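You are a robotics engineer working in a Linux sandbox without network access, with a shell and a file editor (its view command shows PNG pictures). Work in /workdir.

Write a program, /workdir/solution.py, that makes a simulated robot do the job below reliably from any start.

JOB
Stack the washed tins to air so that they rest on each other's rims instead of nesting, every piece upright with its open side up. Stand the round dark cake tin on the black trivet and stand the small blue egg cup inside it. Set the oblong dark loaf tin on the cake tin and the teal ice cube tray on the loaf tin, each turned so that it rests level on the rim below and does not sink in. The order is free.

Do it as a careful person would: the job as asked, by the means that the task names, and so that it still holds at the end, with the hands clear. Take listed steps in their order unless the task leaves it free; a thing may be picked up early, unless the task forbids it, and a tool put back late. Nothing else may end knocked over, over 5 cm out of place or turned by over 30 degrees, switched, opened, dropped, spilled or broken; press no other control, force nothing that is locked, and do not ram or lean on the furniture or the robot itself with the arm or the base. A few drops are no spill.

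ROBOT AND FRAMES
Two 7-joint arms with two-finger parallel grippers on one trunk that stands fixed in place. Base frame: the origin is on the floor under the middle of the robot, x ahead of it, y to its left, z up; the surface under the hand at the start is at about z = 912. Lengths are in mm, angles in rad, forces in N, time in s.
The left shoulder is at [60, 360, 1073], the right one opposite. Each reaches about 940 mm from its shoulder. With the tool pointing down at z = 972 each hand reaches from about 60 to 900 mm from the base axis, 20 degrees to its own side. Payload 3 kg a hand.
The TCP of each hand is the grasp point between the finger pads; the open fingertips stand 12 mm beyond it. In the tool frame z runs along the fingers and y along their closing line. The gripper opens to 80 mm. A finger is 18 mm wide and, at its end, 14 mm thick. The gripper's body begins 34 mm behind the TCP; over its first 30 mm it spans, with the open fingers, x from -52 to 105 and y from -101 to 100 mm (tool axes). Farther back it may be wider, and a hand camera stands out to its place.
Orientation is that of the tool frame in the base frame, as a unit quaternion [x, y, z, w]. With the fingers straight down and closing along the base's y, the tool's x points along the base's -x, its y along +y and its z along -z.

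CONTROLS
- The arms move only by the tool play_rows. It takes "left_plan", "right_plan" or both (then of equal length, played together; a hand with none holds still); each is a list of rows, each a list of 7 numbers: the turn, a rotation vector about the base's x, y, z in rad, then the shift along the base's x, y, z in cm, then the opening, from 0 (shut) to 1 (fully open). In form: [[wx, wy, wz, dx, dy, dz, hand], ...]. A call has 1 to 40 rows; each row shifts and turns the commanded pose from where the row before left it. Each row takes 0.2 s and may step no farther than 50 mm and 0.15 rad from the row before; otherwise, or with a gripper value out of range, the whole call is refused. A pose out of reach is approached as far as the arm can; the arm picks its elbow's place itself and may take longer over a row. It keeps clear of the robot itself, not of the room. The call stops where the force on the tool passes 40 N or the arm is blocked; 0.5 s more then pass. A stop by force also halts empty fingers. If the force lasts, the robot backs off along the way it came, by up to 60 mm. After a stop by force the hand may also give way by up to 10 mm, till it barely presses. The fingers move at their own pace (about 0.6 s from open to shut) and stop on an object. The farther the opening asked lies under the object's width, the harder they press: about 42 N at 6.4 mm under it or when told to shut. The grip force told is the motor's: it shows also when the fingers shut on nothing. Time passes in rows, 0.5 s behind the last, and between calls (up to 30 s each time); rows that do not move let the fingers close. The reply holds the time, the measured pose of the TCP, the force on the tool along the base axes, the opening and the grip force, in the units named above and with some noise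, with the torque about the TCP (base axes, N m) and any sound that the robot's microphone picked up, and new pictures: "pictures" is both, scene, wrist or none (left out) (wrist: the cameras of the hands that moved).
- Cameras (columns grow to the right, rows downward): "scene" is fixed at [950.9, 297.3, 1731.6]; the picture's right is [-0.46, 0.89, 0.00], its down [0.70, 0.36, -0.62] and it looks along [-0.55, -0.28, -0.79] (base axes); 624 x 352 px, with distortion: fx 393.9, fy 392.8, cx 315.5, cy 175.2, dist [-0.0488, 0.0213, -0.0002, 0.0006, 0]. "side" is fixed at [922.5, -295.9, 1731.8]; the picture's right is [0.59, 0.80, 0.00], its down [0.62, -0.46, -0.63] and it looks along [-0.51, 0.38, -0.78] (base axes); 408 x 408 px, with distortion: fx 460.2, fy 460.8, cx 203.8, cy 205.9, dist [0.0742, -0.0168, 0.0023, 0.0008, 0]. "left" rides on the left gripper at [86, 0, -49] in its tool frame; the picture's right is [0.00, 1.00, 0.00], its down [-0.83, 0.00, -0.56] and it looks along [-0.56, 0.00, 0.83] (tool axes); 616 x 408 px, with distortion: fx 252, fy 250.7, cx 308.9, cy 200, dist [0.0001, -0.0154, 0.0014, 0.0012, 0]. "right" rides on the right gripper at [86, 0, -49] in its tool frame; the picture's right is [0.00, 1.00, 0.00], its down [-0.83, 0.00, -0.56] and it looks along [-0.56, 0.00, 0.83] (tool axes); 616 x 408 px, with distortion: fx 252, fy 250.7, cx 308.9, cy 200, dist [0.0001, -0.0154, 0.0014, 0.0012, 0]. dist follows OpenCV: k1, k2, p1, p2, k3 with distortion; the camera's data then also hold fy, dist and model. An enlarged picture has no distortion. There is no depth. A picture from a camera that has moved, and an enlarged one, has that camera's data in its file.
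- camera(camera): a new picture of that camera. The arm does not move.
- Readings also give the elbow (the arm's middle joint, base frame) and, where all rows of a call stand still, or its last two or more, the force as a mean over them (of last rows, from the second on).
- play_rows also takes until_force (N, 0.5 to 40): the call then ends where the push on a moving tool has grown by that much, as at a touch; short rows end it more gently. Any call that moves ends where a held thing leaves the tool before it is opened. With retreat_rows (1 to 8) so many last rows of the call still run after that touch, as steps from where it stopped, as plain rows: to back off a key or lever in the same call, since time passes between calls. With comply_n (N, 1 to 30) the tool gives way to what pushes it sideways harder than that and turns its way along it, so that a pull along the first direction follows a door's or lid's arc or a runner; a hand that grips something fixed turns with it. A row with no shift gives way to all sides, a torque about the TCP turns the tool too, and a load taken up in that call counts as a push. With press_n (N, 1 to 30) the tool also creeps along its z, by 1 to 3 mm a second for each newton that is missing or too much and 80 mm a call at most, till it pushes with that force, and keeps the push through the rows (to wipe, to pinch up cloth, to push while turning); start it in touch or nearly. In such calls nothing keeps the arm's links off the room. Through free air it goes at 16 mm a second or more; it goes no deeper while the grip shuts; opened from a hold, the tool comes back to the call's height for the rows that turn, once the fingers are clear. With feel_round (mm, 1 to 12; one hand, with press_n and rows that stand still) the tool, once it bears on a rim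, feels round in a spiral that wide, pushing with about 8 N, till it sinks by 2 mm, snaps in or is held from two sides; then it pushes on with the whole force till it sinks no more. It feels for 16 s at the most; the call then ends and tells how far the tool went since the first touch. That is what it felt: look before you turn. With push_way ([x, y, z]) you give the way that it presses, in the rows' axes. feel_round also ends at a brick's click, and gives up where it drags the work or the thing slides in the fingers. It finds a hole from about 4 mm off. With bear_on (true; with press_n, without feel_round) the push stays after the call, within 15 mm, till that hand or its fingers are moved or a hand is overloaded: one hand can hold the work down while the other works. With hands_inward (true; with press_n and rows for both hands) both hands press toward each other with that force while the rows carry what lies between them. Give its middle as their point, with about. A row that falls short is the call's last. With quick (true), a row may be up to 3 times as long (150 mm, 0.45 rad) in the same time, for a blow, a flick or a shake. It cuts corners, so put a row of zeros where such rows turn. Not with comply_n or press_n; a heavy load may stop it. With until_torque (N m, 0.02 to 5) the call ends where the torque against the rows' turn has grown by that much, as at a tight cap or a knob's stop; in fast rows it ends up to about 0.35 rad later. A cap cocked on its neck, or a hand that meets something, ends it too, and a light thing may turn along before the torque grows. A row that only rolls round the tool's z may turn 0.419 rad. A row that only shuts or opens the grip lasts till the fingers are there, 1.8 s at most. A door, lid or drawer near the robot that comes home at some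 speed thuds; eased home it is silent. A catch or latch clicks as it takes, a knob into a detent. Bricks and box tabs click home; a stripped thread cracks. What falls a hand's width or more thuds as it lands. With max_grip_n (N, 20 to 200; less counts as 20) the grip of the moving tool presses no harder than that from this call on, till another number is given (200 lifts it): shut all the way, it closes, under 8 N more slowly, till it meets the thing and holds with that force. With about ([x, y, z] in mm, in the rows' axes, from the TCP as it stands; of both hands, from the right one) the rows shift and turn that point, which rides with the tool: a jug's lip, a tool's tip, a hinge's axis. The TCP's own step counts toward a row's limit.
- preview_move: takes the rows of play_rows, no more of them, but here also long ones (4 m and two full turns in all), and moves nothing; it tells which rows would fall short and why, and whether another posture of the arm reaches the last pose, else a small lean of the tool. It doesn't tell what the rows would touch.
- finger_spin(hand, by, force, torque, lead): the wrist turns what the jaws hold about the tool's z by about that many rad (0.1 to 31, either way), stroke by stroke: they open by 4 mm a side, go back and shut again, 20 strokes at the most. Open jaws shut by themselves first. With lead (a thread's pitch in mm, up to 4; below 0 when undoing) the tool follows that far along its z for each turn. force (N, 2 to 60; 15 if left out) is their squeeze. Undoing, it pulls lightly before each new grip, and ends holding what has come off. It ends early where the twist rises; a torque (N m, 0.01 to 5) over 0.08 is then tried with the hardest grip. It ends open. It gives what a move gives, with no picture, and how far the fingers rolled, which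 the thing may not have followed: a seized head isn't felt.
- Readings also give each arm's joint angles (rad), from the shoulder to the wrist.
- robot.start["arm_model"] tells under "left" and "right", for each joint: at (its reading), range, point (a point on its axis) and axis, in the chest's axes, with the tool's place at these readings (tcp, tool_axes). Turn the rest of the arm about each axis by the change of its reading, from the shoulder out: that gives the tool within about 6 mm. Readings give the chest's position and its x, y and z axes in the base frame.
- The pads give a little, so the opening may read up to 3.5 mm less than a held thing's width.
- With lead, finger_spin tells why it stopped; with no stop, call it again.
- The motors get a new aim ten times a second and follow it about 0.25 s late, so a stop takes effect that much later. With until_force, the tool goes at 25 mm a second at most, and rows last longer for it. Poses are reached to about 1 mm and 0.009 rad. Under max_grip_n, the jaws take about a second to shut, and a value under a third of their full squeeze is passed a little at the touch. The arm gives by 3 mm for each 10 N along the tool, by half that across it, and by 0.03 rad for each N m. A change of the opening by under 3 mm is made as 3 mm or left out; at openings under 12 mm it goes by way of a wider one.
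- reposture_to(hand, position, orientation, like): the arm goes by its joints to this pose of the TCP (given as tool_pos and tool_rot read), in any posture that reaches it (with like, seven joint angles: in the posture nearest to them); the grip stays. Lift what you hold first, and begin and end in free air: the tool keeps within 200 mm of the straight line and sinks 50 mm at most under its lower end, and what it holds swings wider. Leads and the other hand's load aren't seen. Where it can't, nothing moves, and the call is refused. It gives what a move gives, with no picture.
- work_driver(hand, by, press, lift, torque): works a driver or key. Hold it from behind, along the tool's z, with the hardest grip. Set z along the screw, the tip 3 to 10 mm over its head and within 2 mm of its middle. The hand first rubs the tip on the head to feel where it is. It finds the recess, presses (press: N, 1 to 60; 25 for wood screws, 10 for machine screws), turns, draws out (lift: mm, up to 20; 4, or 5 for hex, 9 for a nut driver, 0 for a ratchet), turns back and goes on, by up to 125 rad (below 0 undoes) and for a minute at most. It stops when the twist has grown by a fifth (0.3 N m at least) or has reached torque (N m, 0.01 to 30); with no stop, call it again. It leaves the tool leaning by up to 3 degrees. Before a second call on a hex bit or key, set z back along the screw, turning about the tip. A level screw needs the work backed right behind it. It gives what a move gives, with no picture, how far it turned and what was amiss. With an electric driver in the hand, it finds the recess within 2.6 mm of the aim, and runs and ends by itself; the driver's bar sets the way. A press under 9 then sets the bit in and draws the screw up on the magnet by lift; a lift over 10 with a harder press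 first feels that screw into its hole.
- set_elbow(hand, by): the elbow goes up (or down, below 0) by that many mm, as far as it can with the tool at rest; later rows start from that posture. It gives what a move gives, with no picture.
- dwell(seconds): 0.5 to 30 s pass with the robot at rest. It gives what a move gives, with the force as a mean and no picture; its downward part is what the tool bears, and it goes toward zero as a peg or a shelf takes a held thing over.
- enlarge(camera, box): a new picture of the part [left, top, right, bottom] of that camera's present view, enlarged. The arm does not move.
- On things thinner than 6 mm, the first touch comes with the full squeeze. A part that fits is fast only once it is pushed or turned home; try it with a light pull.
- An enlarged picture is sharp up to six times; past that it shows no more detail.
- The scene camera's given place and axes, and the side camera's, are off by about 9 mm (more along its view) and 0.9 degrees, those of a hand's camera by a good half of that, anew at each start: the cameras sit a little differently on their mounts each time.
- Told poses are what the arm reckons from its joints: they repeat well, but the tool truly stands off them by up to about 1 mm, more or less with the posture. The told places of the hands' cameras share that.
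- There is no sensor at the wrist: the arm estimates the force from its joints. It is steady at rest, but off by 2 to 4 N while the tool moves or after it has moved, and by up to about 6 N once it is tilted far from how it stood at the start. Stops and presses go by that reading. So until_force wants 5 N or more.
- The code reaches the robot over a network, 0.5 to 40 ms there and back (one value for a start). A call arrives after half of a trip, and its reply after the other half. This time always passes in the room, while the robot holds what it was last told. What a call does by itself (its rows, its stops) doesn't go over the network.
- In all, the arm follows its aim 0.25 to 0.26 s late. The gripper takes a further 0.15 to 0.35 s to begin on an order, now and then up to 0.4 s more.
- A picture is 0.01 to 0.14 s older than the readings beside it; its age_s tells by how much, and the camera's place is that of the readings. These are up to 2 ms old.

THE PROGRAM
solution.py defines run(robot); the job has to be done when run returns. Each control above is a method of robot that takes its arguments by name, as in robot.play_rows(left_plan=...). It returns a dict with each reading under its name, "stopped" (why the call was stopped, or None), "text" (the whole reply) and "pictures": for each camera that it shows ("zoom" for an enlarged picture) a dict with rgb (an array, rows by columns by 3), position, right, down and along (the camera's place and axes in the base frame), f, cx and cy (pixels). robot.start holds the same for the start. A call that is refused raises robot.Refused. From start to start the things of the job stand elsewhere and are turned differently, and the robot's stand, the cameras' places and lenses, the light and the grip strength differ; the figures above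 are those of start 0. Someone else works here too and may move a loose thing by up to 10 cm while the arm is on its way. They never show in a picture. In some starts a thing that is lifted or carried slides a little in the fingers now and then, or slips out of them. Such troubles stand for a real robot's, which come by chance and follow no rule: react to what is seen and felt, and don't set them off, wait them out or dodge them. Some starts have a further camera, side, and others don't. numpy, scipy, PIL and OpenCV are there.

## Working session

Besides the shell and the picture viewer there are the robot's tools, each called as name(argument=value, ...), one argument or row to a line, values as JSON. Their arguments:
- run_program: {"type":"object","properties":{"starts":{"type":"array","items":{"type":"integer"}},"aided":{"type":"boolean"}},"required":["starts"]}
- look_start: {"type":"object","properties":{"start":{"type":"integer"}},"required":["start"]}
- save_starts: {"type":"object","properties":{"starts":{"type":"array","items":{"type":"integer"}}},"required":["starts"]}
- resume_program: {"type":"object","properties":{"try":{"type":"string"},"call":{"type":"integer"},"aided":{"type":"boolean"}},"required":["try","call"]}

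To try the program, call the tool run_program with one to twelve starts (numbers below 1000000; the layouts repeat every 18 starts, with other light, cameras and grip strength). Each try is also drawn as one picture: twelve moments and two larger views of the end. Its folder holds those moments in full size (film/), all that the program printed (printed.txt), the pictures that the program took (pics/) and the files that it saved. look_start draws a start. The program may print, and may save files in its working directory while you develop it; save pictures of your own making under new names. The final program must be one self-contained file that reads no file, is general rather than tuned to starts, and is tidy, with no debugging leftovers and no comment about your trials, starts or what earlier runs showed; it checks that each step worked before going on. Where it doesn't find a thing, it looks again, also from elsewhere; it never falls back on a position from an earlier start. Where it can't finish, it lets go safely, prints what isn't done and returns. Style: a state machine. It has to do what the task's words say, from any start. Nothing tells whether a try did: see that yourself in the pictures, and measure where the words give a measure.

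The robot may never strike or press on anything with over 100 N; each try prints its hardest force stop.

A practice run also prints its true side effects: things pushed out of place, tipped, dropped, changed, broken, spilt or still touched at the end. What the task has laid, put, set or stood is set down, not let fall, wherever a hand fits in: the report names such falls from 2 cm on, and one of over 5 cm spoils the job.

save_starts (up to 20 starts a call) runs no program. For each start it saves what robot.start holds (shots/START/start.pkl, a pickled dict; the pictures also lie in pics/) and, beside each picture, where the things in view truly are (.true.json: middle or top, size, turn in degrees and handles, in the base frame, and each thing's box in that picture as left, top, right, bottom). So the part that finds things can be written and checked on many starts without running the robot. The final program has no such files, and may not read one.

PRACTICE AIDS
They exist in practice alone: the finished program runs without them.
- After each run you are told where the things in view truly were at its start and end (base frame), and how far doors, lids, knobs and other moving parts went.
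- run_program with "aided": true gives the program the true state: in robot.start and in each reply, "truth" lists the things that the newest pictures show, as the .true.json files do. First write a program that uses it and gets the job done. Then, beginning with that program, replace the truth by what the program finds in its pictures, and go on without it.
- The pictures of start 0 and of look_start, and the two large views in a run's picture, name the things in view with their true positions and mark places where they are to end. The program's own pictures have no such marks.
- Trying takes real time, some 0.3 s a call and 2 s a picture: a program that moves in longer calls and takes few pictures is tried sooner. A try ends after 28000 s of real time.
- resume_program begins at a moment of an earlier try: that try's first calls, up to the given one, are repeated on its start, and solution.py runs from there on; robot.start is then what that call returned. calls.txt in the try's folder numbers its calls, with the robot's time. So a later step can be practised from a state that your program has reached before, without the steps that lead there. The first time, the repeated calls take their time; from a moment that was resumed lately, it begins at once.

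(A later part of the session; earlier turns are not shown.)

```bash
cd /workdir && cat src/b_vision.py
```

```text
# ---------------------------------------------------------------- how the things look

Edges = namedtuple("Edges", "points normals signs facing")


def edge(curve, sign, facing=(-1.0, 1.0)):
    """A curve as pictures show it. sign is +1 where they brighten outward; facing bounds the cosine
    between its outward normal and the way to the camera."""
    points, normals = curve
    return Edges(points, normals, np.full(len(points), float(sign)), np.tile(facing, (len(points), 1)))


def joined(*edges):
    return Edges(*map(np.concatenate, zip(*edges)))


def trivet_bars():
    for middle in np.arange(-3, 4) * 20.0:
        half = math.sqrt(80 ** 2 - (abs(middle) + 4) ** 2) - 6
        for side in (-1, 1):
            y = middle + side * 4.0
            yield edge(segment((-half, y, 17), (half, y, 17), (0, side, 0), 16), -1)


EDGES = {
    TRIVET: joined(edge(circle(89.5, 16.3, 10), -0.7), edge(circle(80.6, 17.2, 10), 1), *trivet_bars()),
    CAKE: joined(edge(circle(105.0, 73.5, 6), -0.5), edge(circle(96.8, 72.0, 6), 0.8, (-1, 0.05)),
                 edge(circle(100.4, 74.8, 6), 0.8, (0.05, 1))),
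    CUP: joined(edge(circle(23.8, 61.8, 4), -1), edge(circle(21.0, 1.5, 4), 1, (0.2, 1))),
    LOAF: joined(edge(oblong(125.2, 65.2, 12, 68.5, 7), -0.7), edge(oblong(116.6, 56.7, 6, 69.3, 7), 0.9)),
    TRAY: joined(edge(oblong(135.3, 52.8, 10, 31.4, 10), -1),
                 *[edge(oblong(14.0, 18.8, 3, 31.6, 13, (row * TRAY_PITCH, side * 22.5)), 1)
                   for row in range(-3, 4) for side in (-1, 1)]),
}
EDGE_CONTRAST = 0.022
EDGE_WEIGHT = 0.5


def ramp(value, low, high):
    return np.clip((value - low) / (high - low), 0, 1)


def disc(radius):
    return cv2.getStructuringElement(cv2.MORPH_ELLIPSE, (2 * radius + 1, 2 * radius + 1))


class View:
    """One picture of a hand's camera. `mounts` holds the cameras' corrections and is shared by all views."""

    def __init__(self, hand, picture, mounts, tools, openings):
        self.hand, self.mounts, self.tools, self.openings = hand, mounts, tools, openings
        self.told = frame(picture["position"], np.c_[picture["right"], picture["down"], picture["along"]])
        self.focal = np.array([picture["f"], picture.get("fy", picture["f"])])
        self.middle = np.array([picture["cx"], picture["cy"]])
        self.dist = np.array(picture.get("dist", np.zeros(5)), float)
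        rgb = np.asarray(picture["rgb"], np.float32)
        self.light = cv2.GaussianBlur(np.log(rgb.mean(2) + 12), (0, 0), 0.7)
        red, green, blue = cv2.split(np.log(cv2.GaussianBlur(rgb, (0, 0), 1.0) + 12))
        plain = (np.abs(green - red) < 0.16) & (np.abs(blue - green) < 0.16)
        greener, bluer = (part - (np.median(part[plain]) if plain.any() else 0) for part in (green - red, blue - green))
        self.teal = np.float32(ramp(greener, 0.15, 0.3) * ramp(greener - 2 * bluer, 0.0, 0.15))
        self.blue = np.float32(ramp(bluer, 0.1, 0.22) * ramp(greener, -0.05, 0.02))
        self.shade = {name: self.light - 1.5 * (blue - red) if name == CUP else self.light for name in THINGS}
        self.free = self.unhidden()

    @property
    def pose(self):
        return self.told @ self.mounts.get(self.hand, np.eye(4))

    def project(self, points, pose=None):
        """Pixels of base-frame points; far outside the picture for points that the lens cannot take in."""
        x, y, z = np.moveaxis(apply(inverse(self.pose if pose is None else pose), points), -1, 0)
        ahead = z > 0.45 * np.hypot(x, y) + 5
        z = np.where(ahead, z, np.inf)
        x, y = x / z, y / z
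        k1, k2, p1, p2, k3 = self.dist
        r2 = x * x + y * y
        radial = 1 + r2 * (k1 + r2 * (k2 + r2 * k3))
        u = x * radial + 2 * p1 * x * y + p2 * (r2 + 2 * x * x)
        v = y * radial + 2 * p2 * x * y + p1 * (r2 + 2 * y * y)
        return np.where(ahead[..., None], np.stack([u, v], -1) * self.focal + self.middle, -1e3)

    def unhidden(self):
        """1 where the picture is not covered by the robot's hands."""
        free = np.ones(self.light.shape, np.float32)
        for hand in HANDS:
            solids = [grid((-10, 10), side * (self.openings[hand] / 2 + np.array(across)), along) for side in (-1, 1)
                      for across, along in (((0, 14), (12, -9)), ((8, 20), (-8, -18)), ((12, 30), (-17, -36)))]
            if hand != self.hand:
                solids += [grid((-28, 28), (-101, 101), (-36, -95)), grid((65, 108), (-22, 22), (-30, -75)),
                           np.vstack([circle(48, z, 25)[0] for z in (-90, -280)])]
            mask = np.ones_like(free)
            for solid in solids:
                pixels = self.project(apply(self.tools[hand], solid))
                pixels = pixels[pixels[:, 0] > -999]
                if len(pixels) > 2:
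                    cv2.fillConvexPoly(mask, cv2.convexHull(np.int32(pixels)), 0.0)
            free *= cv2.erode(mask, disc((9 if hand == self.hand else 3) * (1 if self.mounts else 2)))
        free[:3], free[-3:], free[:, :3], free[:, -3:] = 0, 0, 0, 0
        return free

    @staticmethod
    def sample(image, pixels, border=cv2.BORDER_CONSTANT):
        flat = np.asarray(pixels, np.float32).reshape(-1, 2)
        padded = np.vstack([flat, np.zeros((1024 - len(flat) % 1024, 2), np.float32)]).reshape(-1, 1024, 2)
        values = cv2.remap(image, padded, None, cv2.INTER_LINEAR, borderMode=border)
        return values.ravel()[:len(flat)].reshape(np.shape(pixels)[:-1])

    def ways_from(self, points):
        way = self.pose[:3, 3] - points
        return way / np.linalg.norm(way, axis=-1, keepdims=True)

    def sees(self, points, others):
        """Which points are in the picture, and not hidden by a hand or by the other things (name: pose)."""
        seen = self.sample(self.free, self.project(points)) > 0.99
        way = self.ways_from(points)
        for name, pose in others.items():
            offset = apply(pose, UP * HEIGHT[name] / 2) - points
            nearest = (offset * way).sum(1)
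            spare = SPAN[name] ** 2 - (offset ** 2).sum(1) + nearest ** 2
            close = np.nonzero(seen & (spare > 0))[0]
            if len(close):
                steps = np.maximum(nearest[close, None] + np.sqrt(spare[close, None]) * np.linspace(-1, 1, 56), 5.0)
                trail = points[close, None] + way[close, None] * steps[..., None]
                seen[close] = distance_to(name, pose, trail.reshape(-1, 3)).reshape(steps.shape).min(1) > 1.5
        return seen

    def seen_edges(self, name, pose, others):
        edges = EDGES[name]
        points = apply(pose, edges.points)
        way = self.ways_from(points)
        facing = (way * (edges.normals @ pose[:3, :3].T)).sum(1)
        seen = (facing >= edges.facing[:, 0]) & (facing < edges.facing[:, 1]) & (way @ pose[:3, 2] > 0.2)
        if seen.any():
            seen[seen] = self.sees(points[seen], others)
        return seen

    def match(self, name, pose, seen, width):
        """Looks across each seen edge point for the picture's edge, which may lie about `width` mm off."""
        points, normals, signs, _ = (part[seen] for part in EDGES[name])
        placed, outward = apply(pose, points), normals @ pose[:3, :3].T
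        pixels = self.project(placed)
        along = self.project(placed + np.cross(pose[:3, 2], outward)) - pixels
        along /= np.linalg.norm(along, axis=1, keepdims=True) + 1e-9
        across = along[:, ::-1] * (1, -1)
        across *= np.sign(((self.project(placed + outward) - pixels) * across).sum(1, keepdims=True) + 1e-9)
        scale = self.focal[0] / np.linalg.norm(placed - self.pose[:3, 3], axis=1)
        pace = np.clip(0.7 * scale, 1.0, 2.2)
        leeway = np.maximum(width * scale, 1.0)
        steps = np.arange(-1, 1.001, 1 / math.ceil(5 * (leeway / pace).max() + 4))
        offsets = steps * (len(steps) - 1) / 4 * pace[:, None]
        patch = (pixels[:, None, None] + across[:, None, None] * offsets[..., None, None]
                 + (along * pace[:, None])[:, None, None] * np.linspace(-3, 3, 5)[:, None])
        profile = self.sample(self.shade[name], patch, cv2.BORDER_REPLICATE).mean(2)
        slope = profile[:, 2:] - profile[:, :-2]
        left, size, right = np.abs(slope[:, :-2]), np.abs(slope[:, 1:-1]), np.abs(slope[:, 2:])
        peak = (size > left) & (size >= right)
        place = offsets[:, 2:-2] + peak * pace[:, None] * 0.25 * (right - left) / np.maximum(
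            2 * size - left - right, 1e-6)
        trust = peak * size ** 2 / (size ** 2 + EDGE_CONTRAST ** 2) * np.exp(-0.5 * (place / leeway[:, None]) ** 2)
        trust *= np.where(slope[:, 1:-1] * signs[:, None] < 0, 1 - np.abs(signs[:, None]), 1.0)
        best = np.arange(len(points)), (trust * size ** 0.5).argmax(1)
        return Match(self, name, points, pixels + across * place[best][:, None], across, trust[best], scale)


Match = namedtuple("Match", "view name points pixels across trust scale")
Sighting = namedtuple("Sighting", "pose support share")


def misfit(match, pose, camera=None):
    """How far the edge points of a thing at `pose` lie from where they were seen, in units of their error."""
    pixels = match.view.project(apply(pose, match.points), camera)
    return ((pixels - match.pixels) * match.across).sum(1) / np.hypot(1.5, 1.8 * match.scale)


# ---------------------------------------------------------------- fitting poses to pictures

RESTING = np.array([30.0, 30.0, 0.7, 0.002, 0.002, 0.2])
LOOSE = np.array([10.0, 10.0, 8.0, 0.08, 0.08, 0.08])
IN_HAND = np.array([7.0, 2.5, 10.0, 0.07, 0.09, 0.08])
MOUNT_ERROR = np.array([3.5, 3.5, 7.0, 0.007, 0.007, 0.007])
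PRIOR = 0.006
CELL = 2.5


def nudge(change):
    return frame(change[:3], turn(*change[3:]))


def top_of(name, pose):
    return upright(apply(pose, UP * HEIGHT[name]), yaw_of(pose))


def gradients(function, point):
    """The value of a function of six unknowns and its derivatives."""
    value = function(point)
    return value, np.stack([(function(point + step) - value) / 0.01 for step in np.eye(6) * 0.01], 1)


def judge(name, pose, views, others):
    """How well the pictures bear a pose out (support, 0 to 1), and how many outlines' worth they show of it."""
    matches = [view.match(name, pose, seen, 1.6) for view in views
               if (seen := view.seen_edges(name, pose, others)).any()]
    if not matches:
        return Sighting(pose, 0.0, 0.0)
    trust = np.concatenate([match.trust for match in matches])
    sharpness = np.concatenate([np.minimum(match.scale, 0.8) ** 2 for match in matches])
    share = len(trust) / (np.diff(EDGES[name].facing) / 2).sum()
    return Sighting(pose, float(np.average(trust, weights=sharpness)) * share / (share + 0.05), share)


def settle(name, pose, views, others, spread=RESTING, axes=None, guess=None):
    """Draws a pose onto the edges near it. `spread` is how far it may shift and turn along and about `axes`;
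    `guess` is a first guess of that change, in units of the spread."""
    axes = top_of(name, pose) if axes is None else axes
    local = inverse(axes) @ pose

    def placed(unknowns):
        return axes @ nudge(unknowns * spread) @ local

    state = np.zeros(6) if guess is None else guess
    seen = [(view, mask) for view in views if (mask := view.seen_edges(name, placed(state), others)).any()]
    for width in (3.5, 2.5, 1.8, 1.3, 1.3) if guess is None else (2.0, 1.5, 1.3):
        normal, pull = np.eye(6), -state
        for view, mask in seen:
            match = view.match(name, placed(state), mask, width)
            value, slopes = gradients(lambda u: misfit(match, placed(u)), state)
            weighted = slopes.T * match.trust * EDGE_WEIGHT
            normal, pull = normal + weighted @ slopes, pull - weighted @ value
        state = state + np.linalg.solve(normal, pull)
    return judge(name, placed(state), views, others)


def roam(name, pose, views, others, spread, axes=None, count=1500):
    """Searches at random round a pose for the one whose outline the pictures show best, and settles it."""
    axes = top_of(name, pose) if axes is None else axes
    local = inverse(axes) @ pose
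    edges, chance = EDGES[name], np.random.default_rng(0)
    probes = []
    for view in views:
        seen = np.nonzero(view.seen_edges(name, pose, others))[0]
        seen = chance.permutation(seen)[:90]
        if len(seen):
            probes.append((view, apply(local, edges.points[seen]), edges.normals[seen] @ local[:3, :3].T,
                           edges.signs[seen]))
    if not probes:
        return Sighting(pose, 0.0, 0.0)

    def scores(states, reach):
        changes = states * spread
        rotations = axes[:3, :3] @ Rotation.from_rotvec(changes[:, 3:]).as_matrix()
        origins = apply(axes, changes[:, :3])[:, None]
        total = 0.0
        for view, points, normals, signs in probes:
            inner, outer = (view.project((points + side * reach * normals) @ rotations.transpose(0, 2, 1) + origins)
                            for side in (-1, 1))
            rise = view.sample(view.shade[name], outer) - view.sample(view.shade[name], inner)
            shown = view.sample(view.free, outer) * view.sample(view.free, inner)
            total = total + (np.tanh(rise / 0.12) * shown) @ signs
        return total / sum(np.abs(probe[3]).sum() for probe in probes) - PRIOR * (states ** 2).sum(1)

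    states = np.vstack([np.zeros(6), chance.normal(size=(count, 6)) * chance.uniform(0.3, 1.2, (count, 1))])
    fine = np.minimum(np.array([4, 4, 4, 0.04, 0.04, 0.04]) / spread, 0.6)
    for reach, size in ((3.6, 1.5), (3.6, 1.0), (3.2, 0.8), (2.6, 0.5), (2.0, 0.35), (1.6, 0.2)):
        best = states[np.argsort(-scores(states, reach))[:count // 40]]
        states = np.vstack([best, np.repeat(best, 14, 0) + chance.normal(size=(len(best) * 14, 6)) * fine * size])
    guesses = [np.zeros(6)]
    for state in states[np.argsort(-scores(states, 1.6))]:
        if len(guesses) < 5 and all(np.linalg.norm((state - guess) / fine) > 1.2 for guess in guesses):
            guesses.append(state)

    def merit(sighting):
        change = inverse(axes) @ sighting.pose @ inverse(local)
        return sighting.support - PRIOR * ((np.r_[change[:3, 3], turn_vector(change[:3, :3])] / spread) ** 2).sum()

    return max((settle(name, pose, views, others, spread, axes, guess) for guess in guesses), key=merit)


def stencils(name, shape):
    """(yaw, spectra) of the outline's gradient at each turn that looks different."""
    edges = EDGES[name]
    weights = edges.signs * np.diff(edges.facing)[:, 0] * (edges.points[:, 2] > HEIGHT[name] - 5)
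    weights = weights / np.abs(weights).sum()
    for yaw in np.radians([0.0] if name in (CAKE, CUP) else np.arange(0, 180, 3.0)):
        cells = -np.rint(edges.points @ turn(z=yaw).T / CELL).astype(int)
        layers = np.zeros((2, *shape), np.float32)
        for layer, part in zip(layers, (edges.normals @ turn(z=yaw).T).T):
            np.add.at(layer, (cells[:, 0], cells[:, 1]), weights * part)
        yield yaw, fft.rfft2(layers)


def scan(name, views, foot, area, slack=0, count=3):
    """The likeliest upright poses with the foot at this height within area (x from, x to, y from, y to).
    Each view may be off by `slack` cells."""
    margin = math.ceil(SPAN[name] / CELL)
    shape = [fft.next_fast_len(int((high - low) / CELL) + 2 * margin + 1) for low, high in (area[:2], area[2:])]
    xs, ys = (low + CELL * (np.arange(size) - margin) for low, size in zip(area[::2], shape))
    plane = np.stack(np.meshgrid(xs, ys, [foot + HEIGHT[name] - 1], indexing="ij"), -1)[:, :, 0]
    fields, cover = [], np.full(shape, 0.6, np.float32)
    for view in views:
        pixels = view.project(plane)
        weight = np.float32(view.sample(view.free, pixels) * ramp(view.ways_from(plane)[..., 2], 0.3, 0.55))
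        if weight.sum() < 50:
            continue
        blur = np.clip(0.3 * CELL * view.focal[0] / (view.pose[2, 3] - plane[0, 0, 2]), 0.4, 3.0)
        light = view.sample(cv2.GaussianBlur(view.shade[name], (0, 0), blur), pixels, cv2.BORDER_REPLICATE)
        slope = np.array(np.gradient(light))
        cover += cv2.blur(weight, (int(1.4 * margin),) * 2)
        if name in (TRAY, CUP):
            tint = view.sample(view.teal if name == TRAY else view.blue, pixels)
            weight = weight * cv2.dilate(tint, disc(2 if name == TRAY else 16))
        limit = 0.15 if name == CUP else 0.04
        fields.append(fft.rfft2(slope * weight / np.sqrt((slope ** 2).sum(0) + limit ** 2)))
    if not fields:
        return []
    if not slack:
        fields = [sum(fields)]
    best, yaws = np.zeros(shape, np.float32), np.zeros(shape)
    for yaw, stencil in stencils(name, shape):
        score = sum(cv2.dilate(fft.irfft2((field * stencil).sum(0), shape), disc(slack)) for field in fields) / cover
        score = cv2.blur(score, (2 * slack + 1,) * 2)
        yaws[score > best] = yaw
        best = np.maximum(best, score)
    best[(xs < area[0]) | (xs > area[1])] = 0
    best[:, (ys < area[2]) | (ys > area[3])] = 0
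    poses = []
    for _ in range(count):
        i, j = np.unravel_index(best.argmax(), shape)
        if best[i, j] > 0:
            poses.append(upright((xs[i], ys[j], foot), yaws[i, j]))
        best[max(i - 4, 0):i + 5, max(j - 4, 0):j + 5] = 0
    return poses


def calibrate(views, poses, mounts):
    """Fits the cameras' mounts and the poses of the resting things together. Changes `poses` and `mounts`."""
    def without(name):
        return {other: pose for other, pose in poses.items() if other != name}

    alone = {}
    for view in views:
        for name, pose in poses.items():
            if view.seen_edges(name, pose, without(name)).mean() > 0.25:
                sighting = roam(name, pose, [view], without(name), np.array([6, 6, 5, 0.004, 0.004, 0.02]), count=400)
                if sighting.support > 0.45:
                    alone[view, name] = sighting.pose, view.seen_edges(name, sighting.pose, without(name))
    slots = {key: slice(6 * k, 6 * k + 6) for k, key in enumerate((*HANDS, *poses))}
    state, first = np.zeros(6 * len(slots)), dict(poses)

    def placed(name, unknowns):
        axes = top_of(name, first[name])
        return axes @ nudge(unknowns * RESTING) @ inverse(axes) @ first[name]

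    matches = [view.match(name, pose, seen, 1.5) for (view, name), (pose, seen) in alone.items()]
    for tolerance, width in ((8, 0), (2, 0), (1, 0), (0.6, 0), (1, 2.5), (1, 1.8), (1, 1.3), (1, 1.3)):
        if width:
            matches = [view.match(name, poses[name], seen, width) for (view, name), (_, seen) in alone.items()]
        normal, pull = np.eye(len(state)), -state
        for match in matches:
            hand, thing = slots[match.view.hand], slots[match.name]
            slopes = np.zeros((len(match.points), len(state)))
            value, slopes[:, thing] = gradients(lambda u: misfit(match, placed(match.name, u)), state[thing])
            _, slopes[:, hand] = gradients(
                lambda u: misfit(match, poses[match.name], match.view.told @ nudge(u * MOUNT_ERROR)), state[hand])
            weighted = slopes.T * match.trust / (1 + (value / tolerance) ** 2)
            normal, pull = normal + weighted @ slopes, pull - weighted @ value
        state = state + np.linalg.solve(normal, pull)
        mounts.update({hand: nudge(state[slots[hand]] * MOUNT_ERROR) for hand in HANDS})
        poses.update({name: placed(name, state[slots[name]]) for name in first})
    for view in views:
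        view.free = view.unhidden()


def evidence(sighting):
    return sighting.share * (sighting.support - 0.35)


def sure(sighting):
    return sighting.support > 0.52 and sighting.share > 0.15


def locate(name, views, others, foot, area, guesses=()):
    """The best sighting of a thing standing upright with its foot at this height."""
    sightings = [settle(name, pose, views, others) for pose in (*guesses, *scan(name, views, foot, area, 1, 4))]
    return max(sightings, key=evidence, default=Sighting(None, 0.0, 0.0))


RELIEF_CELL = 4.0
RELIEF_GRID = np.stack(np.meshgrid(np.arange(250, 1050, RELIEF_CELL), np.arange(-660, 660, RELIEF_CELL), [0.0],
                                   indexing="ij"), -1)[:, :, 0]


def relief(views, poses):
    """Heights of whatever else stands about, from the edges on which the views agree; zero where nothing does."""
    best = np.zeros(RELIEF_GRID.shape[:2], np.float32)
    heights = np.zeros_like(best)
    soft = [cv2.GaussianBlur(view.light, (0, 0), 1.0) for view in views]
    for z in np.arange(TABLE, TABLE + 220, 7):
        total, squares, count = 0.0, 0.0, 0.0
        for view, light in zip(views, soft):
            pixels = view.project(RELIEF_GRID + UP * z)
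            shown = np.float32(view.sample(view.free, pixels) > 0.99)
            slope = np.array(np.gradient(view.sample(light, pixels, cv2.BORDER_REPLICATE)))
            slope *= shown / np.sqrt((slope ** 2).sum(0) + 0.06 ** 2)
            total, squares, count = total + slope, squares + (slope ** 2).sum(0), count + shown
        pairs = cv2.blur(np.maximum(count * (count - 1), 20), (5, 5))
        agreement = cv2.blur((total ** 2).sum(0) - squares, (5, 5)) / pairs
        heights[agreement > best] = z
        best = np.maximum(best, agreement)
    solid = (best > 0.2) & (heights > TABLE + 25)
    for name, pose in poses.items():
        level = RELIEF_GRID.reshape(-1, 3) + UP * (pose[2, 3] + 2)
        solid &= distance_to(name, pose, level).reshape(solid.shape) > 35
    heights = ndimage.minimum_filter(heights * solid, 3)
    radius = RELIEF_CELL * np.hypot(*np.mgrid[-8:9, -8:9])
    return ndimage.grey_dilation(heights, structure=-2.5 * np.maximum(radius - 10, 0))
```

```bash
cd /workdir && cat src/c_plan.py src/d_arms.py
```

```text
# ---------------------------------------------------------------- grasps and plans

Grasp = namedtuple("Grasp", "tool opening cost")
Plan = namedtuple("Plan", "hand grasp goal cost")

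HOVER = 50.0
CLEARANCE = 38.0
SAG = 20.0
GRIP_WIDTH = {CAKE: (1.2, 12.0), LOAF: (1.2, 12.0), TRAY: (2.0, 12.0), CUP: (36.0, 54.0)}
RELEASE = {CAKE: 30.0, LOAF: 32.0, TRAY: 24.0, CUP: 68.0}


def grasps_of(name):
    """Tool poses in the thing's frame. Tins are pinched deep on a wall, so that the lip lies over the pads."""
    found = []

    def add(position, rotation, opening, cost):
        found.append(Grasp(frame(position, rotation), opening, cost))

    for flip in (0.0, math.pi):
        if name == CAKE:
            for angle in np.radians(np.arange(0, 360, 15)):
                add(turn(z=angle) @ (0, 96.5, 52), pointing_down(angle + flip), 40.0, 0.0)
        elif name == LOAF:
            for angle, out, lean, cost in ((0, 52.0, 0.14, 0.0), (1, 112.5, 0.17, 3.0),
                                           (2, 52.0, 0.14, 0.0), (3, 112.5, 0.17, 3.0)):
                wall = turn(z=angle * math.pi / 2)
                add(wall @ (0, out, 48), wall @ turn(x=-lean) @ pointing_down(flip), 38.0, cost)
        elif name == TRAY:
            for row in range(-2, 3):
                for pitch in (0.0, -0.15):
                    add((row * TRAY_PITCH, 0, 22), pointing_down(flip, pitch), 27.0, 1.2 * row ** 2 - 8 * pitch)
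        else:
            for angle in np.radians(np.arange(0, 180, 15)):
                for pitch in (0.0, -0.17, -0.28):
                    add((0, 0, 47 - 12 * pitch), pointing_down(angle + flip, pitch), 80.0, -5 * pitch)
    return found


def backed_off(tool, distance):
    return shifted(tool, -distance * tool[:3, 2])


def at_height(pose, height):
    return shifted(pose, UP * (height - pose[2, 3]))


def poised(name, goal):
    """The pose from which a thing is lowered to the goal; the egg cup has the cake tin's wall to clear."""
    wall = HEIGHT[CAKE] - TIN_FLOOR - 6 if name == CUP and goal[2, 3] > TABLE + 10 else 0.0
    return shifted(goal, UP * (wall + CLEARANCE))


def crowding(gap, wanted=14.0, least=2.0):
    """Cost of passing a thing at this distance."""
    return math.inf if gap < least else 6.0 * (max(0.0, wanted - gap) / wanted) ** 2


class Room:
    """Where the things of the job are believed to be, and what else stands about."""

    def __init__(self):
        self.poses = {}
        self.relief = np.zeros(RELIEF_GRID.shape[:2])

    def without(self, name):
        return {other: pose for other, pose in self.poses.items() if other != name}

    def seat(self, name):
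        """Where the middle of the thing's foot belongs."""
        return self.poses[BELOW[name]][:3, 3] + UP * (TIN_FLOOR if name == CUP else HEIGHT[BELOW[name]])

    def gap(self, points, name):
        """Distance from points to the things other than the named one."""
        return min(distance_to(other, pose, points).min() for other, pose in self.without(name).items())

    def clutter(self, points):
        """Cost of bringing these points near whatever else stands about."""
        cells = np.rint((points - RELIEF_GRID[0, 0])[:, :2] / RELIEF_CELL).astype(int)
        rows, columns = np.clip(cells, 0, np.array(self.relief.shape) - 1).T
        return max(0.0, (self.relief[rows, columns] + 10 - points[:, 2]).max()) / 6

    def hand_cost(self, hand, tool, opening, name, pose):
        """Cost of having the hand at `tool` while it is about to take, or to let go of, the thing at `pose`.
        A tin is best held on the side that hides least of it from the other hand's camera."""
        palm = apply(tool, PALM)
        points = np.vstack([palm, apply(tool, fingers(opening))])
        gap = min(self.gap(points, name), distance_to(name, pose, palm).min() + 4, points[:, 2].min() - TABLE + 6)
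        cost = crowding(gap) + self.clutter(points)
        if name in (CAKE, LOAF):
            x, y = (tool[:2, 3] - pose[:2, 3]) / apart(tool, pose)
            cost += 1.5 * max(0.0, -SIDE[hand] * y) + 1.5 * max(0.0, x - 0.3)
        return cost

    def carry_path(self, hand, name, tool, hold, goal, step=25.0):
        """Tool poses that take the lifted thing clear of what is in the way to over the goal; and their cost."""
        start, grasp = tool @ hold, inverse(hold)
        level = upright(start[:3, 3], yaw_of(start))
        body = np.vstack([apply(hold, SKIN[name]), apply(hold, SKIN[name] - UP * SAG), PALM, fingers(10)])
        end = poised(name, goal)
        away = (start[:3, 3] - goal[:3, 3]) * (1, 1, 0)
        away /= max(np.linalg.norm(away), 1e-6)
        least = min(2.0, self.gap(apply(tool, body), name) - 1)
        best = [], math.inf
        for extra in (0.0, 25.0, 60.0, 100.0):
            height = max(start[2, 3], end[2, 3]) + extra
            for dodge, angle in ((0, 0), (35, 0), (35, 0.9), (35, -0.9), (70, 0), (70, 2.0), (70, -2.0)):
                high = at_height(shifted(level, dodge * turn(z=angle) @ away), height)
                path = [tool]
                for pose in (drawn_in(hand, high @ grasp), at_height(end, height) @ grasp, end @ grasp):
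                    path += glide(hand, path[-1], pose, hold[:3, 3], step, 0.09)
                cost = 0.03 * extra + 0.01 * dodge + 0.3 * max(strain(hand, pose) for pose in path[1:])
                if cost < best[1]:
                    points = np.vstack([apply(pose, body) for pose in path[1:]])
                    cost += crowding(self.gap(points, name), least=least) + self.clutter(points)
                    if cost < best[1]:
                        best = path[1:], cost
        return best

    def plan(self, name, goals, shunned):
        """The best hand, grasp and goal for moving a thing to one of the (pose, cost) goals, or None."""
        start, options = self.poses[name], []
        for hand in HANDS:
            for grasp in grasps_of(name):
                tool = start @ grasp.tool
                take = grasp.cost + strain(hand, tool) + 0.5 * strain(hand, backed_off(tool, HOVER))
                take += self.hand_cost(hand, tool, grasp.opening, name, start)
                take += 0.002 * abs(tool[1, 3] - shoulder(hand)[1])
                take += sum(3.0 for side, tried in shunned if side == hand and same_pose(tried, tool, 25, 0.4))
                if take == math.inf or tool[2, 2] > -0.6:
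                    continue
                for goal, cost in goals:
                    there = goal @ grasp.tool
                    cost += 0.5 * strain(hand, there) + strain(hand, poised(name, goal) @ grasp.tool)
                    cost += take + 0.3 * abs(twist(hand, there) - twist(hand, tool))
                    options.append(Plan(hand, grasp, goal, cost))
        shortlist = []
        for hand, grasp, goal, cost in sorted(options, key=lambda option: option.cost)[:800]:
            there = goal @ grasp.tool
            cost += self.hand_cost(hand, there, RELEASE[name], name, goal)
            shortlist.append(Plan(hand, grasp, goal, cost))
        best = Plan(None, None, None, math.inf)
        for rank, (hand, grasp, goal, cost) in enumerate(sorted(shortlist, key=lambda option: option.cost)[:80]):
            if cost >= best.cost - 0.5 or (rank >= 20 and best.hand):
                break
            lifted = shifted(start @ grasp.tool, UP * CLEARANCE)
            cost += self.carry_path(hand, name, lifted, inverse(grasp.tool), goal, 45.0)[1]
            if cost < best.cost:
                best = Plan(hand, grasp, goal, cost)
        return best if best.hand else None

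    def goals(self, name):
        """Where the thing belongs, as (pose, cost) choices."""
        seat = self.seat(name)
        if name == TRAY:
            return [(upright(seat, yaw_of(self.poses[LOAF]) + across + skew), 3.0 * abs(skew))
                    for across in (-math.pi / 2, math.pi / 2) for skew in (0.0, -0.25, 0.25)]
        yaws = yaw_of(self.poses[name]) + np.radians(np.arange(0, 360, 15))
        if name == CUP:
            shifts = [size * turn(z=angle) @ (-1, 0, 0) for size in (15, 32, 48) for angle in (-0.6, 0.6)]
            return [(upright(seat + shift, yaw), np.linalg.norm(shift) / 30) for shift in shifts for yaw in yaws[::2]]
        if name == LOAF:
            return [(upright(seat, yaw), self.hindrance(upright(seat, yaw))) for yaw in yaws]
        return [(upright(seat, yaw), 0.0) for yaw in yaws]

    def hindrance(self, loaf):
        """How awkward a loaf tin at this pose makes it to lift the tray and to lay it across."""
        rib = frame((0, 0, HEIGHT[LOAF] + 22 + CLEARANCE))
        ends = [loaf @ rib @ frame((0, y, 0)) for y in (-TRAY_PITCH, TRAY_PITCH)]
        cost = min(strain(hand, frame(end[:3, 3], pointing_down())) for hand in HANDS for end in ends)
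        column = apply(self.poses[TRAY], SKIN[TRAY])
        column[:, 2] = loaf[2, 3] + HEIGHT[LOAF] - 2
        return min(cost + min(crowding(distance_to(LOAF, loaf, column).min(), wanted=30.0), 4.0) / 2, 5.0)


# ---------------------------------------------------------------- the arms

class Arms:
    """Moves the hands along lists of tool poses, takes their pictures and keeps the newest readings."""

    def __init__(self, robot):
        self.robot = robot
        self.readings = dict(robot.start)
        self.opening = {hand: 80.0 for hand in HANDS}
        self.mounts = {}

    def note(self, reply):
        self.readings.update(reply)
        return reply

    def tool(self, hand):
        rotation = Rotation.from_quat(self.readings[hand + "_tool_rot"]).as_matrix()
        return frame(self.readings[hand + "_tool_pos"], rotation)

    def width(self, hand):
        return float(self.readings[hand + "_gripper_width"])

    def rows(self, hand, path, count):
        rows, before = [], self.tool(hand)
        for pose in path + path[-1:] * (count - len(path)):
            swing = turn_vector(pose[:3, :3] @ before[:3, :3].T)
            shift = (pose[:3, 3] - before[:3, 3]) / 10
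            rows.append([*map(float, swing), *map(float, shift), self.opening[hand] / 80.0])
            before = pose
        return rows

    def follow(self, paths, **options):
        """Plays a path for one hand or both. Returns whether they arrived."""
        count = max(map(len, paths.values()))
        plans = {hand + "_plan": self.rows(hand, path, count) for hand, path in paths.items()}
        for first in range(0, count, 40):
            part = {key: rows[first:first + 40] for key, rows in plans.items()}
            if self.note(self.robot.play_rows(pictures="none", **part, **options))["stopped"]:
                break
        return all(same_pose(self.tool(hand), path[-1], 4.0, 0.05) for hand, path in paths.items())

    def route(self, hand, *poses, step=40.0):
        path = [self.tool(hand)]
        for pose in poses:
            path += glide(hand, path[-1], pose, step=step)
        return path[1:]

    def go(self, hand, *poses, step=40.0, **options):
        return self.follow({hand: self.route(hand, *poses, step=step)}, **options)

    def grip(self, hand, opening):
        self.opening[hand] = opening
        self.follow({hand: [self.tool(hand)] * 2})

    def look(self, *hands):
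        views = []
        for hand in hands:
            picture = self.note(self.robot.camera(camera=hand))["pictures"][hand]
            tools, widths = ({side: read(side) for side in HANDS} for read in (self.tool, self.width))
            views.append(View(hand, picture, self.mounts, tools, widths))
        return views
```

```bash
cd /workdir && cat src/e_job.py; cat src/hooks.py build.sh
```

```text
# ---------------------------------------------------------------- the job

State = Enum("State", "SURVEY CHOOSE APPROACH GRASP LIFT CARRY ALIGN SET_DOWN RELEASE INSPECT SEARCH PUT_BACK "
                      "GIVE_UP END")

ORDER = (CAKE, CUP, LOAF, TRAY)
TRAVEL_HEIGHT = 1170.0
MAX_TRIES = 7
MAX_SEATINGS = 4
# Places from which the left hand looks over the table (x, y, z, yaw, pitch); the right hand mirrors them.
SURVEYS = (((470, 220, 1240, 0.0, -0.3), (540, 330, 1200, -1.2, 0.0), (600, 200, 1190, 0.9, -0.25),
            (540, 260, 1290, -0.15, 0.35)),
           ((420, 400, 1280, -0.3, -0.1), (640, 450, 1220, -1.6, -0.1), (660, 190, 1230, 0.0, -0.2)),
           ((450, 190, 1330, 0.5, -0.2), (560, 520, 1260, -0.7, -0.2), (420, 250, 1210, 1.2, 0.1)))


class Job:
    """The state machine. Each state is the method of its name and returns the next state."""

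    def __init__(self, robot):
        self.robot = robot
        self.arms = Arms(robot)
        self.room = Room()
        self.surveys = list(SURVEYS)
        self.placed = set()
        self.tries = Counter()
        self.shunned = []
        self.name = None      # the thing in work
        self.plan = None
        self.origin = None    # where it was taken from
        self.hold = None      # its pose in the tool frame while it is held
        self.seatings = 0

    def run(self):
        state = State.SURVEY
        while state is not State.END:
            try:
                state = getattr(self, state.name.lower())()
            except self.robot.Refused as refusal:
                print("A move was refused:", refusal)
                state = State.END if state is State.GIVE_UP else State.GIVE_UP
        for name in ORDER:
            print(f"{name}: {'in place' if name in self.placed else 'NOT in place'}")

    # ------------------------------------------------------------ helpers

    @property
    def hand(self):
        return self.plan.hand

    @property
    def goal(self):
        """The planned goal, moved along with the thing that it rests on."""
        return self.room.poses[BELOW[self.name]] @ self.plan.goal

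    @staticmethod
    def over(hand, tool):
        return drawn_in(hand, at_height(tool, max(tool[2, 3], TRAVEL_HEIGHT)))

    def rise(self, hand):
        """Takes an empty hand straight out of the things and up."""
        tool = self.arms.tool(hand)
        if tool[2, 3] < TRAVEL_HEIGHT - 5:
            out = backed_off(tool, HOVER)
            self.arms.go(hand, out, self.over(hand, out), step=25)

    def watch(self, hand, pose, make_room=False):
        """Aims an idle hand's camera at the thing in work at `pose`, from that hand's side.
        With make_room the hand moves only if that takes it farther from the other one."""
        point = apply(pose, UP * HEIGHT[self.name])
        place = np.array([np.clip(point[0] - 130, 430, 600), SIDE[hand] * max(SIDE[hand] * point[1] + 360, 150)])
        posts = [vantage(point, place - point[:2], rise) for rise in (330, 300, 270)]
        post = min(posts, key=lambda tool: strain(hand, tool))
        if not make_room or SIDE[hand] * (post[1, 3] - self.arms.tool(hand)[1, 3]) > 0:
            if not same_pose(post, self.arms.tool(hand), 25, 0.1):
                self.arms.go(hand, post)

    def watchers(self):
        """The cameras that can judge the thing with the fingers round it: a tin is too close to the hand's own."""
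        return (OTHER[self.hand],) if self.name in (CAKE, LOAF) else HANDS

    def sight(self, name, views, reach=130.0):
        """Looks for a resting thing where it was, and round about."""
        known = self.room.poses[name]
        found = locate(name, views, self.room.without(name), known[2, 3], around(known, reach), [known])
        return found._replace(pose=turned_like(name, found.pose, known))

    def refresh(self, name, views):
        """Updates a resting thing's pose. Returns False if it is plainly gone."""
        found = self.sight(name, views)
        if sure(found):
            self.room.poses[name] = found.pose
            return True
        return judge(name, self.room.poses[name], views, self.room.without(name)).share < 0.3

    def still_there(self, views):
        known = self.room.poses[self.name]
        found = self.sight(self.name, views)
        if sure(found):
            return same_pose(found.pose, known, 7.0, 0.06)
        return judge(self.name, known, views, self.room.without(self.name)).share < 0.3

    def holding(self):
        least, most = GRIP_WIDTH[self.name]
        return least < self.arms.width(self.hand) < most

    def gauge(self, views):
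        """Measures how the thing sits in the hand, since it may have turned or slid."""
        tool = self.arms.tool(self.hand)
        found = roam(self.name, tool @ self.hold, views, self.room.without(self.name), IN_HAND, tool)
        if sure(found):
            self.hold = inverse(tool) @ turned_like(self.name, found.pose, tool @ self.hold)
        self.room.poses[self.name] = tool @ self.hold
        return sure(found)

    def seated(self, pose):
        """Whether the thing in work would rest level in its place at this pose."""
        seat = frame(self.room.seat(self.name))
        across = self.name != TRAY or abs(math.cos(yaw_of(pose) - yaw_of(self.room.poses[LOAF]))) < 0.5
        return (across and apart(pose, seat) < {CAKE: 12.0, CUP: 60.0, LOAF: 9.0, TRAY: 15.0}[self.name]
                and abs(pose[2, 3] - seat[2, 3]) < 6.0 and tilt_of(pose) < (0.14 if self.name == CUP else 0.06))

    def lower(self, pose):
        """Lowers the held thing to `pose`, and a little farther, till it touches."""
        there = pose @ inverse(self.hold)
        self.arms.go(self.hand, shifted(there, -UP * 8), step=5, until_force=6)

    def let_go(self):
        self.arms.grip(self.hand, RELEASE[self.name])
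        self.hold = None
        self.rise(self.hand)

    def shun(self):
        self.shunned.append((self.hand, self.origin @ self.plan.grasp.tool))

    # ------------------------------------------------------------ states

    def survey(self):
        """Looks over the table, finds the things that are not stacked yet and learns the cameras' mounts."""
        if not self.surveys:
            return State.GIVE_UP
        views = []
        for x, y, z, yaw, pitch in self.surveys.pop(0):
            poses = {hand: frame((x, y * SIDE[hand], z), pointing_down(yaw * SIDE[hand], pitch)) for hand in HANDS}
            self.arms.follow({hand: self.arms.route(hand, pose) for hand, pose in poses.items()})
            views += self.arms.look(*HANDS)
        poses = self.room.poses
        wanted = [name for name in THINGS if name not in self.placed and (name != TRIVET or not self.placed)]
        if not self.arms.mounts:
            poses.update({name: pose for name in wanted for pose in scan(name, views, TABLE, WITHIN_REACH, 3, 1)})
            calibrate(views, poses, self.arms.mounts)
        missing = []
        for name in wanted:
            others = self.room.without(name)
            if name in poses and name != CUP and judge(name, poses[name], views, others).support > 0.6:
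                continue
            found = locate(name, views, others, TABLE, WITHIN_REACH)
            if sure(found):
                poses[name] = found.pose
            else:
                missing.append(name)
        if missing:
            print("Not found yet:", ", ".join(missing))
            return State.SURVEY
        if not self.placed:
            calibrate(views, poses, self.arms.mounts)
            self.room.relief = relief(views, poses)
        return State.CHOOSE

    def choose(self):
        """Takes the next thing in work and plans its move."""
        self.name = next((name for name in ORDER if name not in self.placed), None)
        if self.name is None:
            return State.END
        self.tries[self.name] += 1
        plan = self.room.plan(self.name, self.room.goals(self.name), self.shunned)
        if plan is None or self.tries[self.name] > MAX_TRIES:
            print(f"Found no way to move the {self.name}.")
            return State.GIVE_UP
        self.plan = plan._replace(goal=inverse(self.room.poses[BELOW[self.name]]) @ plan.goal)
        self.origin, self.seatings = self.room.poses[self.name], 0
        return State.APPROACH

    def approach(self):
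        """Brings the open fingers just over the thing and makes sure that it is still there."""
        hover = backed_off(self.origin @ self.plan.grasp.tool, HOVER)
        self.watch(OTHER[self.hand], self.origin, make_room=True)
        self.arms.opening[self.hand] = self.plan.grasp.opening
        if not (self.arms.go(self.hand, self.over(self.hand, hover))
                and self.arms.go(self.hand, hover, step=10, until_force=10)):
            self.shun()
            return State.SEARCH
        self.watch(OTHER[self.hand], self.origin)
        return State.GRASP if self.still_there(self.arms.look(*HANDS)) else State.SEARCH

    def grasp(self):
        arrived = self.arms.go(self.hand, self.origin @ self.plan.grasp.tool, step=5, until_force=8)
        if not self.still_there(self.arms.look(*self.watchers())):
            return State.SEARCH
        if arrived:
            self.arms.grip(self.hand, 0.0)
            if self.holding():
                self.hold = inverse(self.arms.tool(self.hand)) @ self.origin
                return State.LIFT
            self.arms.grip(self.hand, self.plan.grasp.opening)
        self.shun()
        return State.SEARCH

    def lift(self):
        arrived = self.arms.go(self.hand, shifted(self.arms.tool(self.hand), UP * CLEARANCE), step=15)
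        if not self.holding():
            return State.SEARCH
        self.gauge(self.arms.look(*self.watchers()))
        return State.CARRY if arrived else State.PUT_BACK

    def carry(self):
        watcher = OTHER[self.hand]
        self.watch(watcher, self.goal, make_room=True)
        path, _ = self.room.carry_path(self.hand, self.name, self.arms.tool(self.hand), self.hold, self.goal)
        arrived = bool(path) and self.arms.follow({self.hand: path})
        self.room.poses[self.name] = self.arms.tool(self.hand) @ self.hold
        if not self.holding():
            return State.SEARCH
        return State.ALIGN if arrived else State.PUT_BACK

    def align(self):
        """Measures the held thing and the one under it, and brings them in line."""
        self.seatings += 1
        self.watch(OTHER[self.hand], self.goal)
        views = self.arms.look(*HANDS)
        self.gauge([view for view in views if view.hand in self.watchers()])
        if not self.holding():
            return State.SEARCH
        if self.seatings > MAX_SEATINGS or not self.refresh(BELOW[self.name], views):
            return State.PUT_BACK
        height = max(self.room.poses[self.name][2, 3], self.goal[2, 3] + 15)
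        arrived = self.arms.go(self.hand, at_height(self.goal, height) @ inverse(self.hold), step=15)
        return State.SET_DOWN if arrived else State.PUT_BACK

    def set_down(self):
        self.lower(self.goal)
        if not self.holding():
            return State.SEARCH
        self.gauge(self.arms.look(*self.watchers()))
        if self.seated(self.room.poses[self.name]):
            return State.RELEASE
        self.arms.go(self.hand, shifted(self.arms.tool(self.hand), UP * 25), step=15)
        return State.ALIGN

    def release(self):
        self.let_go()
        self.watch(self.hand, self.goal)
        return State.INSPECT

    def inspect(self):
        """With the hands clear, checks that the thing rests as it should."""
        views = self.arms.look(*HANDS)
        known = self.room.poses[self.name]
        found = roam(self.name, known, views, self.room.without(self.name), LOOSE)
        if not sure(found):
            return State.SEARCH
        self.room.poses[self.name] = turned_like(self.name, found.pose, known)
        if self.seated(found.pose):
            self.placed.add(self.name)
            self.room.poses[self.name] = upright((*found.pose[:2, 3], self.goal[2, 3]), yaw_of(known))
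            self.refresh(self.name, views)
        return State.CHOOSE

    def search(self):
        """Finds the thing again after it was moved, missed or lost."""
        last = self.room.poses[self.name]
        if self.hold is not None:
            print(f"The {self.name} slipped out of the fingers.")
            self.hold = None
        self.rise(self.hand)
        self.arms.opening[self.hand] = 80.0
        self.watch(OTHER[self.hand], at_height(last, TABLE), make_room=True)
        point, others = at_height(last, TABLE + 40)[:3, 3], self.room.without(self.name)
        home = (shoulder(self.hand) - point)[:2]
        views = self.arms.look(OTHER[self.hand])
        for angle in (0.0, 0.9, -0.9):
            way = turn(z=angle)[:2, :2] @ home / np.linalg.norm(home)
            post = min((vantage(point, way * distance, 330) for distance in (60, 140, 220, 300)),
                       key=lambda tool: strain(self.hand, tool))
            if strain(self.hand, post) == math.inf:
                continue
            self.arms.go(self.hand, post)
            views += self.arms.look(self.hand)
            found = max(locate(self.name, views, others, TABLE, around(last, 200)),
                        locate(self.name, views, others, self.goal[2, 3], around(self.goal, 80)), key=evidence)
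            if sure(found):
                self.room.poses[self.name] = found.pose
                return State.CHOOSE
        return State.SURVEY

    def put_back(self):
        """Returns the held thing to where it was taken from."""
        self.shun()
        path, _ = self.room.carry_path(self.hand, self.name, self.arms.tool(self.hand), self.hold, self.origin)
        self.watch(OTHER[self.hand], self.origin, make_room=True)
        if path:
            self.arms.follow({self.hand: path})
        self.lower(at_height(self.arms.tool(self.hand) @ self.hold, TABLE))
        self.room.poses[self.name] = self.arms.tool(self.hand) @ self.hold
        self.let_go()
        return State.SEARCH

    def give_up(self):
        """Sets down what is still held and takes the hands clear."""
        if self.hold is not None:
            self.lower(at_height(self.arms.tool(self.hand) @ self.hold, TABLE))
            self.let_go()
        for hand in HANDS:
            self.rise(hand)
        return State.END


def run(robot):
    Job(robot).run()


import builtins, pickle, time
_L = dict(out=None, log=[], tag='', truth={}, job=None)
def print(*a):
    builtins.print(*a, file=_L['out'], flush=True)
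def _err(n, p):
    t = _L['truth'].get(n)
    if t is None or p is None: return 'no truth'
    c = apply(p, [0, 0, HEIGHT[n] / 2]) - np.array(t['centre'])
    a = 0 if n in (CAKE, CUP) else math.degrees(wrap(yaw_of(p) - math.radians(t['yaw']), math.pi))
    return 'err %s yaw %.1f tilt %.1f/%s' % (np.round(c, 1).tolist(), a, math.degrees(tilt_of(p)), t['tilt'])
_look = Arms.look
def look(self, *hands):
    views = []
    for h in hands:
        v = _look(self, h)[0]; views.append(v); J = _L['job']
        tr = {t['name']: t for t in self.readings.get('truth', [])}
        for n, t in tr.items():
            o = _L['truth'].get(n)
            if o and 'centre' in t and 'centre' in o and (n != J.name or J.hold is None) and np.linalg.norm(np.array(t['centre']) - o['centre']) > 4:
                print('     !! MOVED', n, o['centre'], '->', t['centre'], 'yaw', o.get('yaw'), t.get('yaw'), 'tilt', t.get('tilt'), '(in work: %s)' % J.name)
        _L['truth'].update(tr)
        pic = dict(self.readings['pictures'][h]); pic['rgb'] = cv2.imencode('.png', np.asarray(pic['rgb']))[1]
        _L['log'].append(dict(tag=_L['tag'], name=J.name, cam=h, pic=pic, truth=dict(_L['truth']), tools=v.tools, widths=v.openings, clock=self.readings['clock'],
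                              poses=dict(J.room.poses), hold=J.hold, hand=J.plan and J.plan.hand, mounts=dict(self.mounts), step=_L['step']))
    return views
Arms.look = look
_follow = Arms.follow
def follow(self, paths, **o):
    ok = _follow(self, paths, **o); st = self.readings['stopped']
    snd = [l for l in self.readings['text'].split('\n') if 'sound' in l.lower() or 'heard' in l.lower()]
    if not ok or st or snd:
        print('     move', {h: np.round(self.tool(h)[:3, 3] - p[-1][:3, 3], 1).tolist() for h, p in paths.items()}, 'ok' if ok else 'SHORT', (st or '')[:100], snd or '')
    return ok
Arms.follow = follow
def _spy(fn, label):
    def spied(name, *a, **k):
        s = fn(name, *a, **k)
        print('     %s %s sup %.2f share %.2f %s' % (label, name, s.support, s.share, _err(name, s.pose))); return s
    return spied
locate = _spy(locate, 'locate')
_roam = roam
def roam(name, *a, **k):
    return _roam(name, *a, **k) if _L['tag'] == 'survey' else _spy(_roam, 'roam')(name, *a, **k)
def _wrap(key):
    fn = getattr(Job, key)
    def state(self):
        _L['tag'] = key; _L['job'] = self; _L['step'] += 1; t = time.process_time()
        print(key.upper(), self.name, '#%d' % _L['step'], 't', self.arms.readings['clock'])
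        nxt = fn(self)
        if key == 'survey':
            for n, p in self.room.poses.items(): print('    ', n, np.round(p[:3, 3]), _err(n, p))
            _L['relief'] = self.room.relief
        elif key == 'choose' and nxt is State.APPROACH:
            P = self.plan; a, b = self.origin @ P.grasp.tool, self.goal @ P.grasp.tool
            print('    ', self.name, P.hand, 'cost %.1f' % P.cost, 'g', np.round(P.grasp.tool[:3, 3]), 'gc %.1f' % P.grasp.cost, 'at', np.round(a[:3, 3]), 'to', np.round(b[:3, 3]), 'twist %.2f %.2f' % (twist(P.hand, a), twist(P.hand, b)), 'stretch %d %d' % (stretch(P.hand, a), stretch(P.hand, b)))
        elif self.hold is not None:
            d = self.hold @ self.plan.grasp.tool
            print('     w %.1f' % self.arms.width(self.hand), 'slide', np.round(d[:3, 3], 1).tolist(), np.round(np.degrees(turn_vector(d[:3, :3])), 1).tolist(), 'F', self.arms.readings[self.hand + '_wrist_force'])
        if time.process_time() - t > 5: print('     cpu %.0f' % (time.process_time() - t))
        return nxt
    setattr(Job, key, state)
for _s in State:
    if _s is not State.END: _wrap(_s.name.lower())
def run(robot):
    _L.update(out=open('out.txt', 'w'), log=[], truth={}, step=0)
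    try:
        Job(robot).run()
    finally:
        pickle.dump(dict(log=_L['log'], relief=_L.get('relief')), open('log.pkl', 'wb'))
#!/bin/bash
cd /workdir; cat src/a_geom.py src/b_vision.py src/c_plan.py src/d_arms.py src/e_job.py $([ "$1" = dev ] && echo src/hooks.py) > solution.py && python3 -c "import solution" && wc -l solution.py
```

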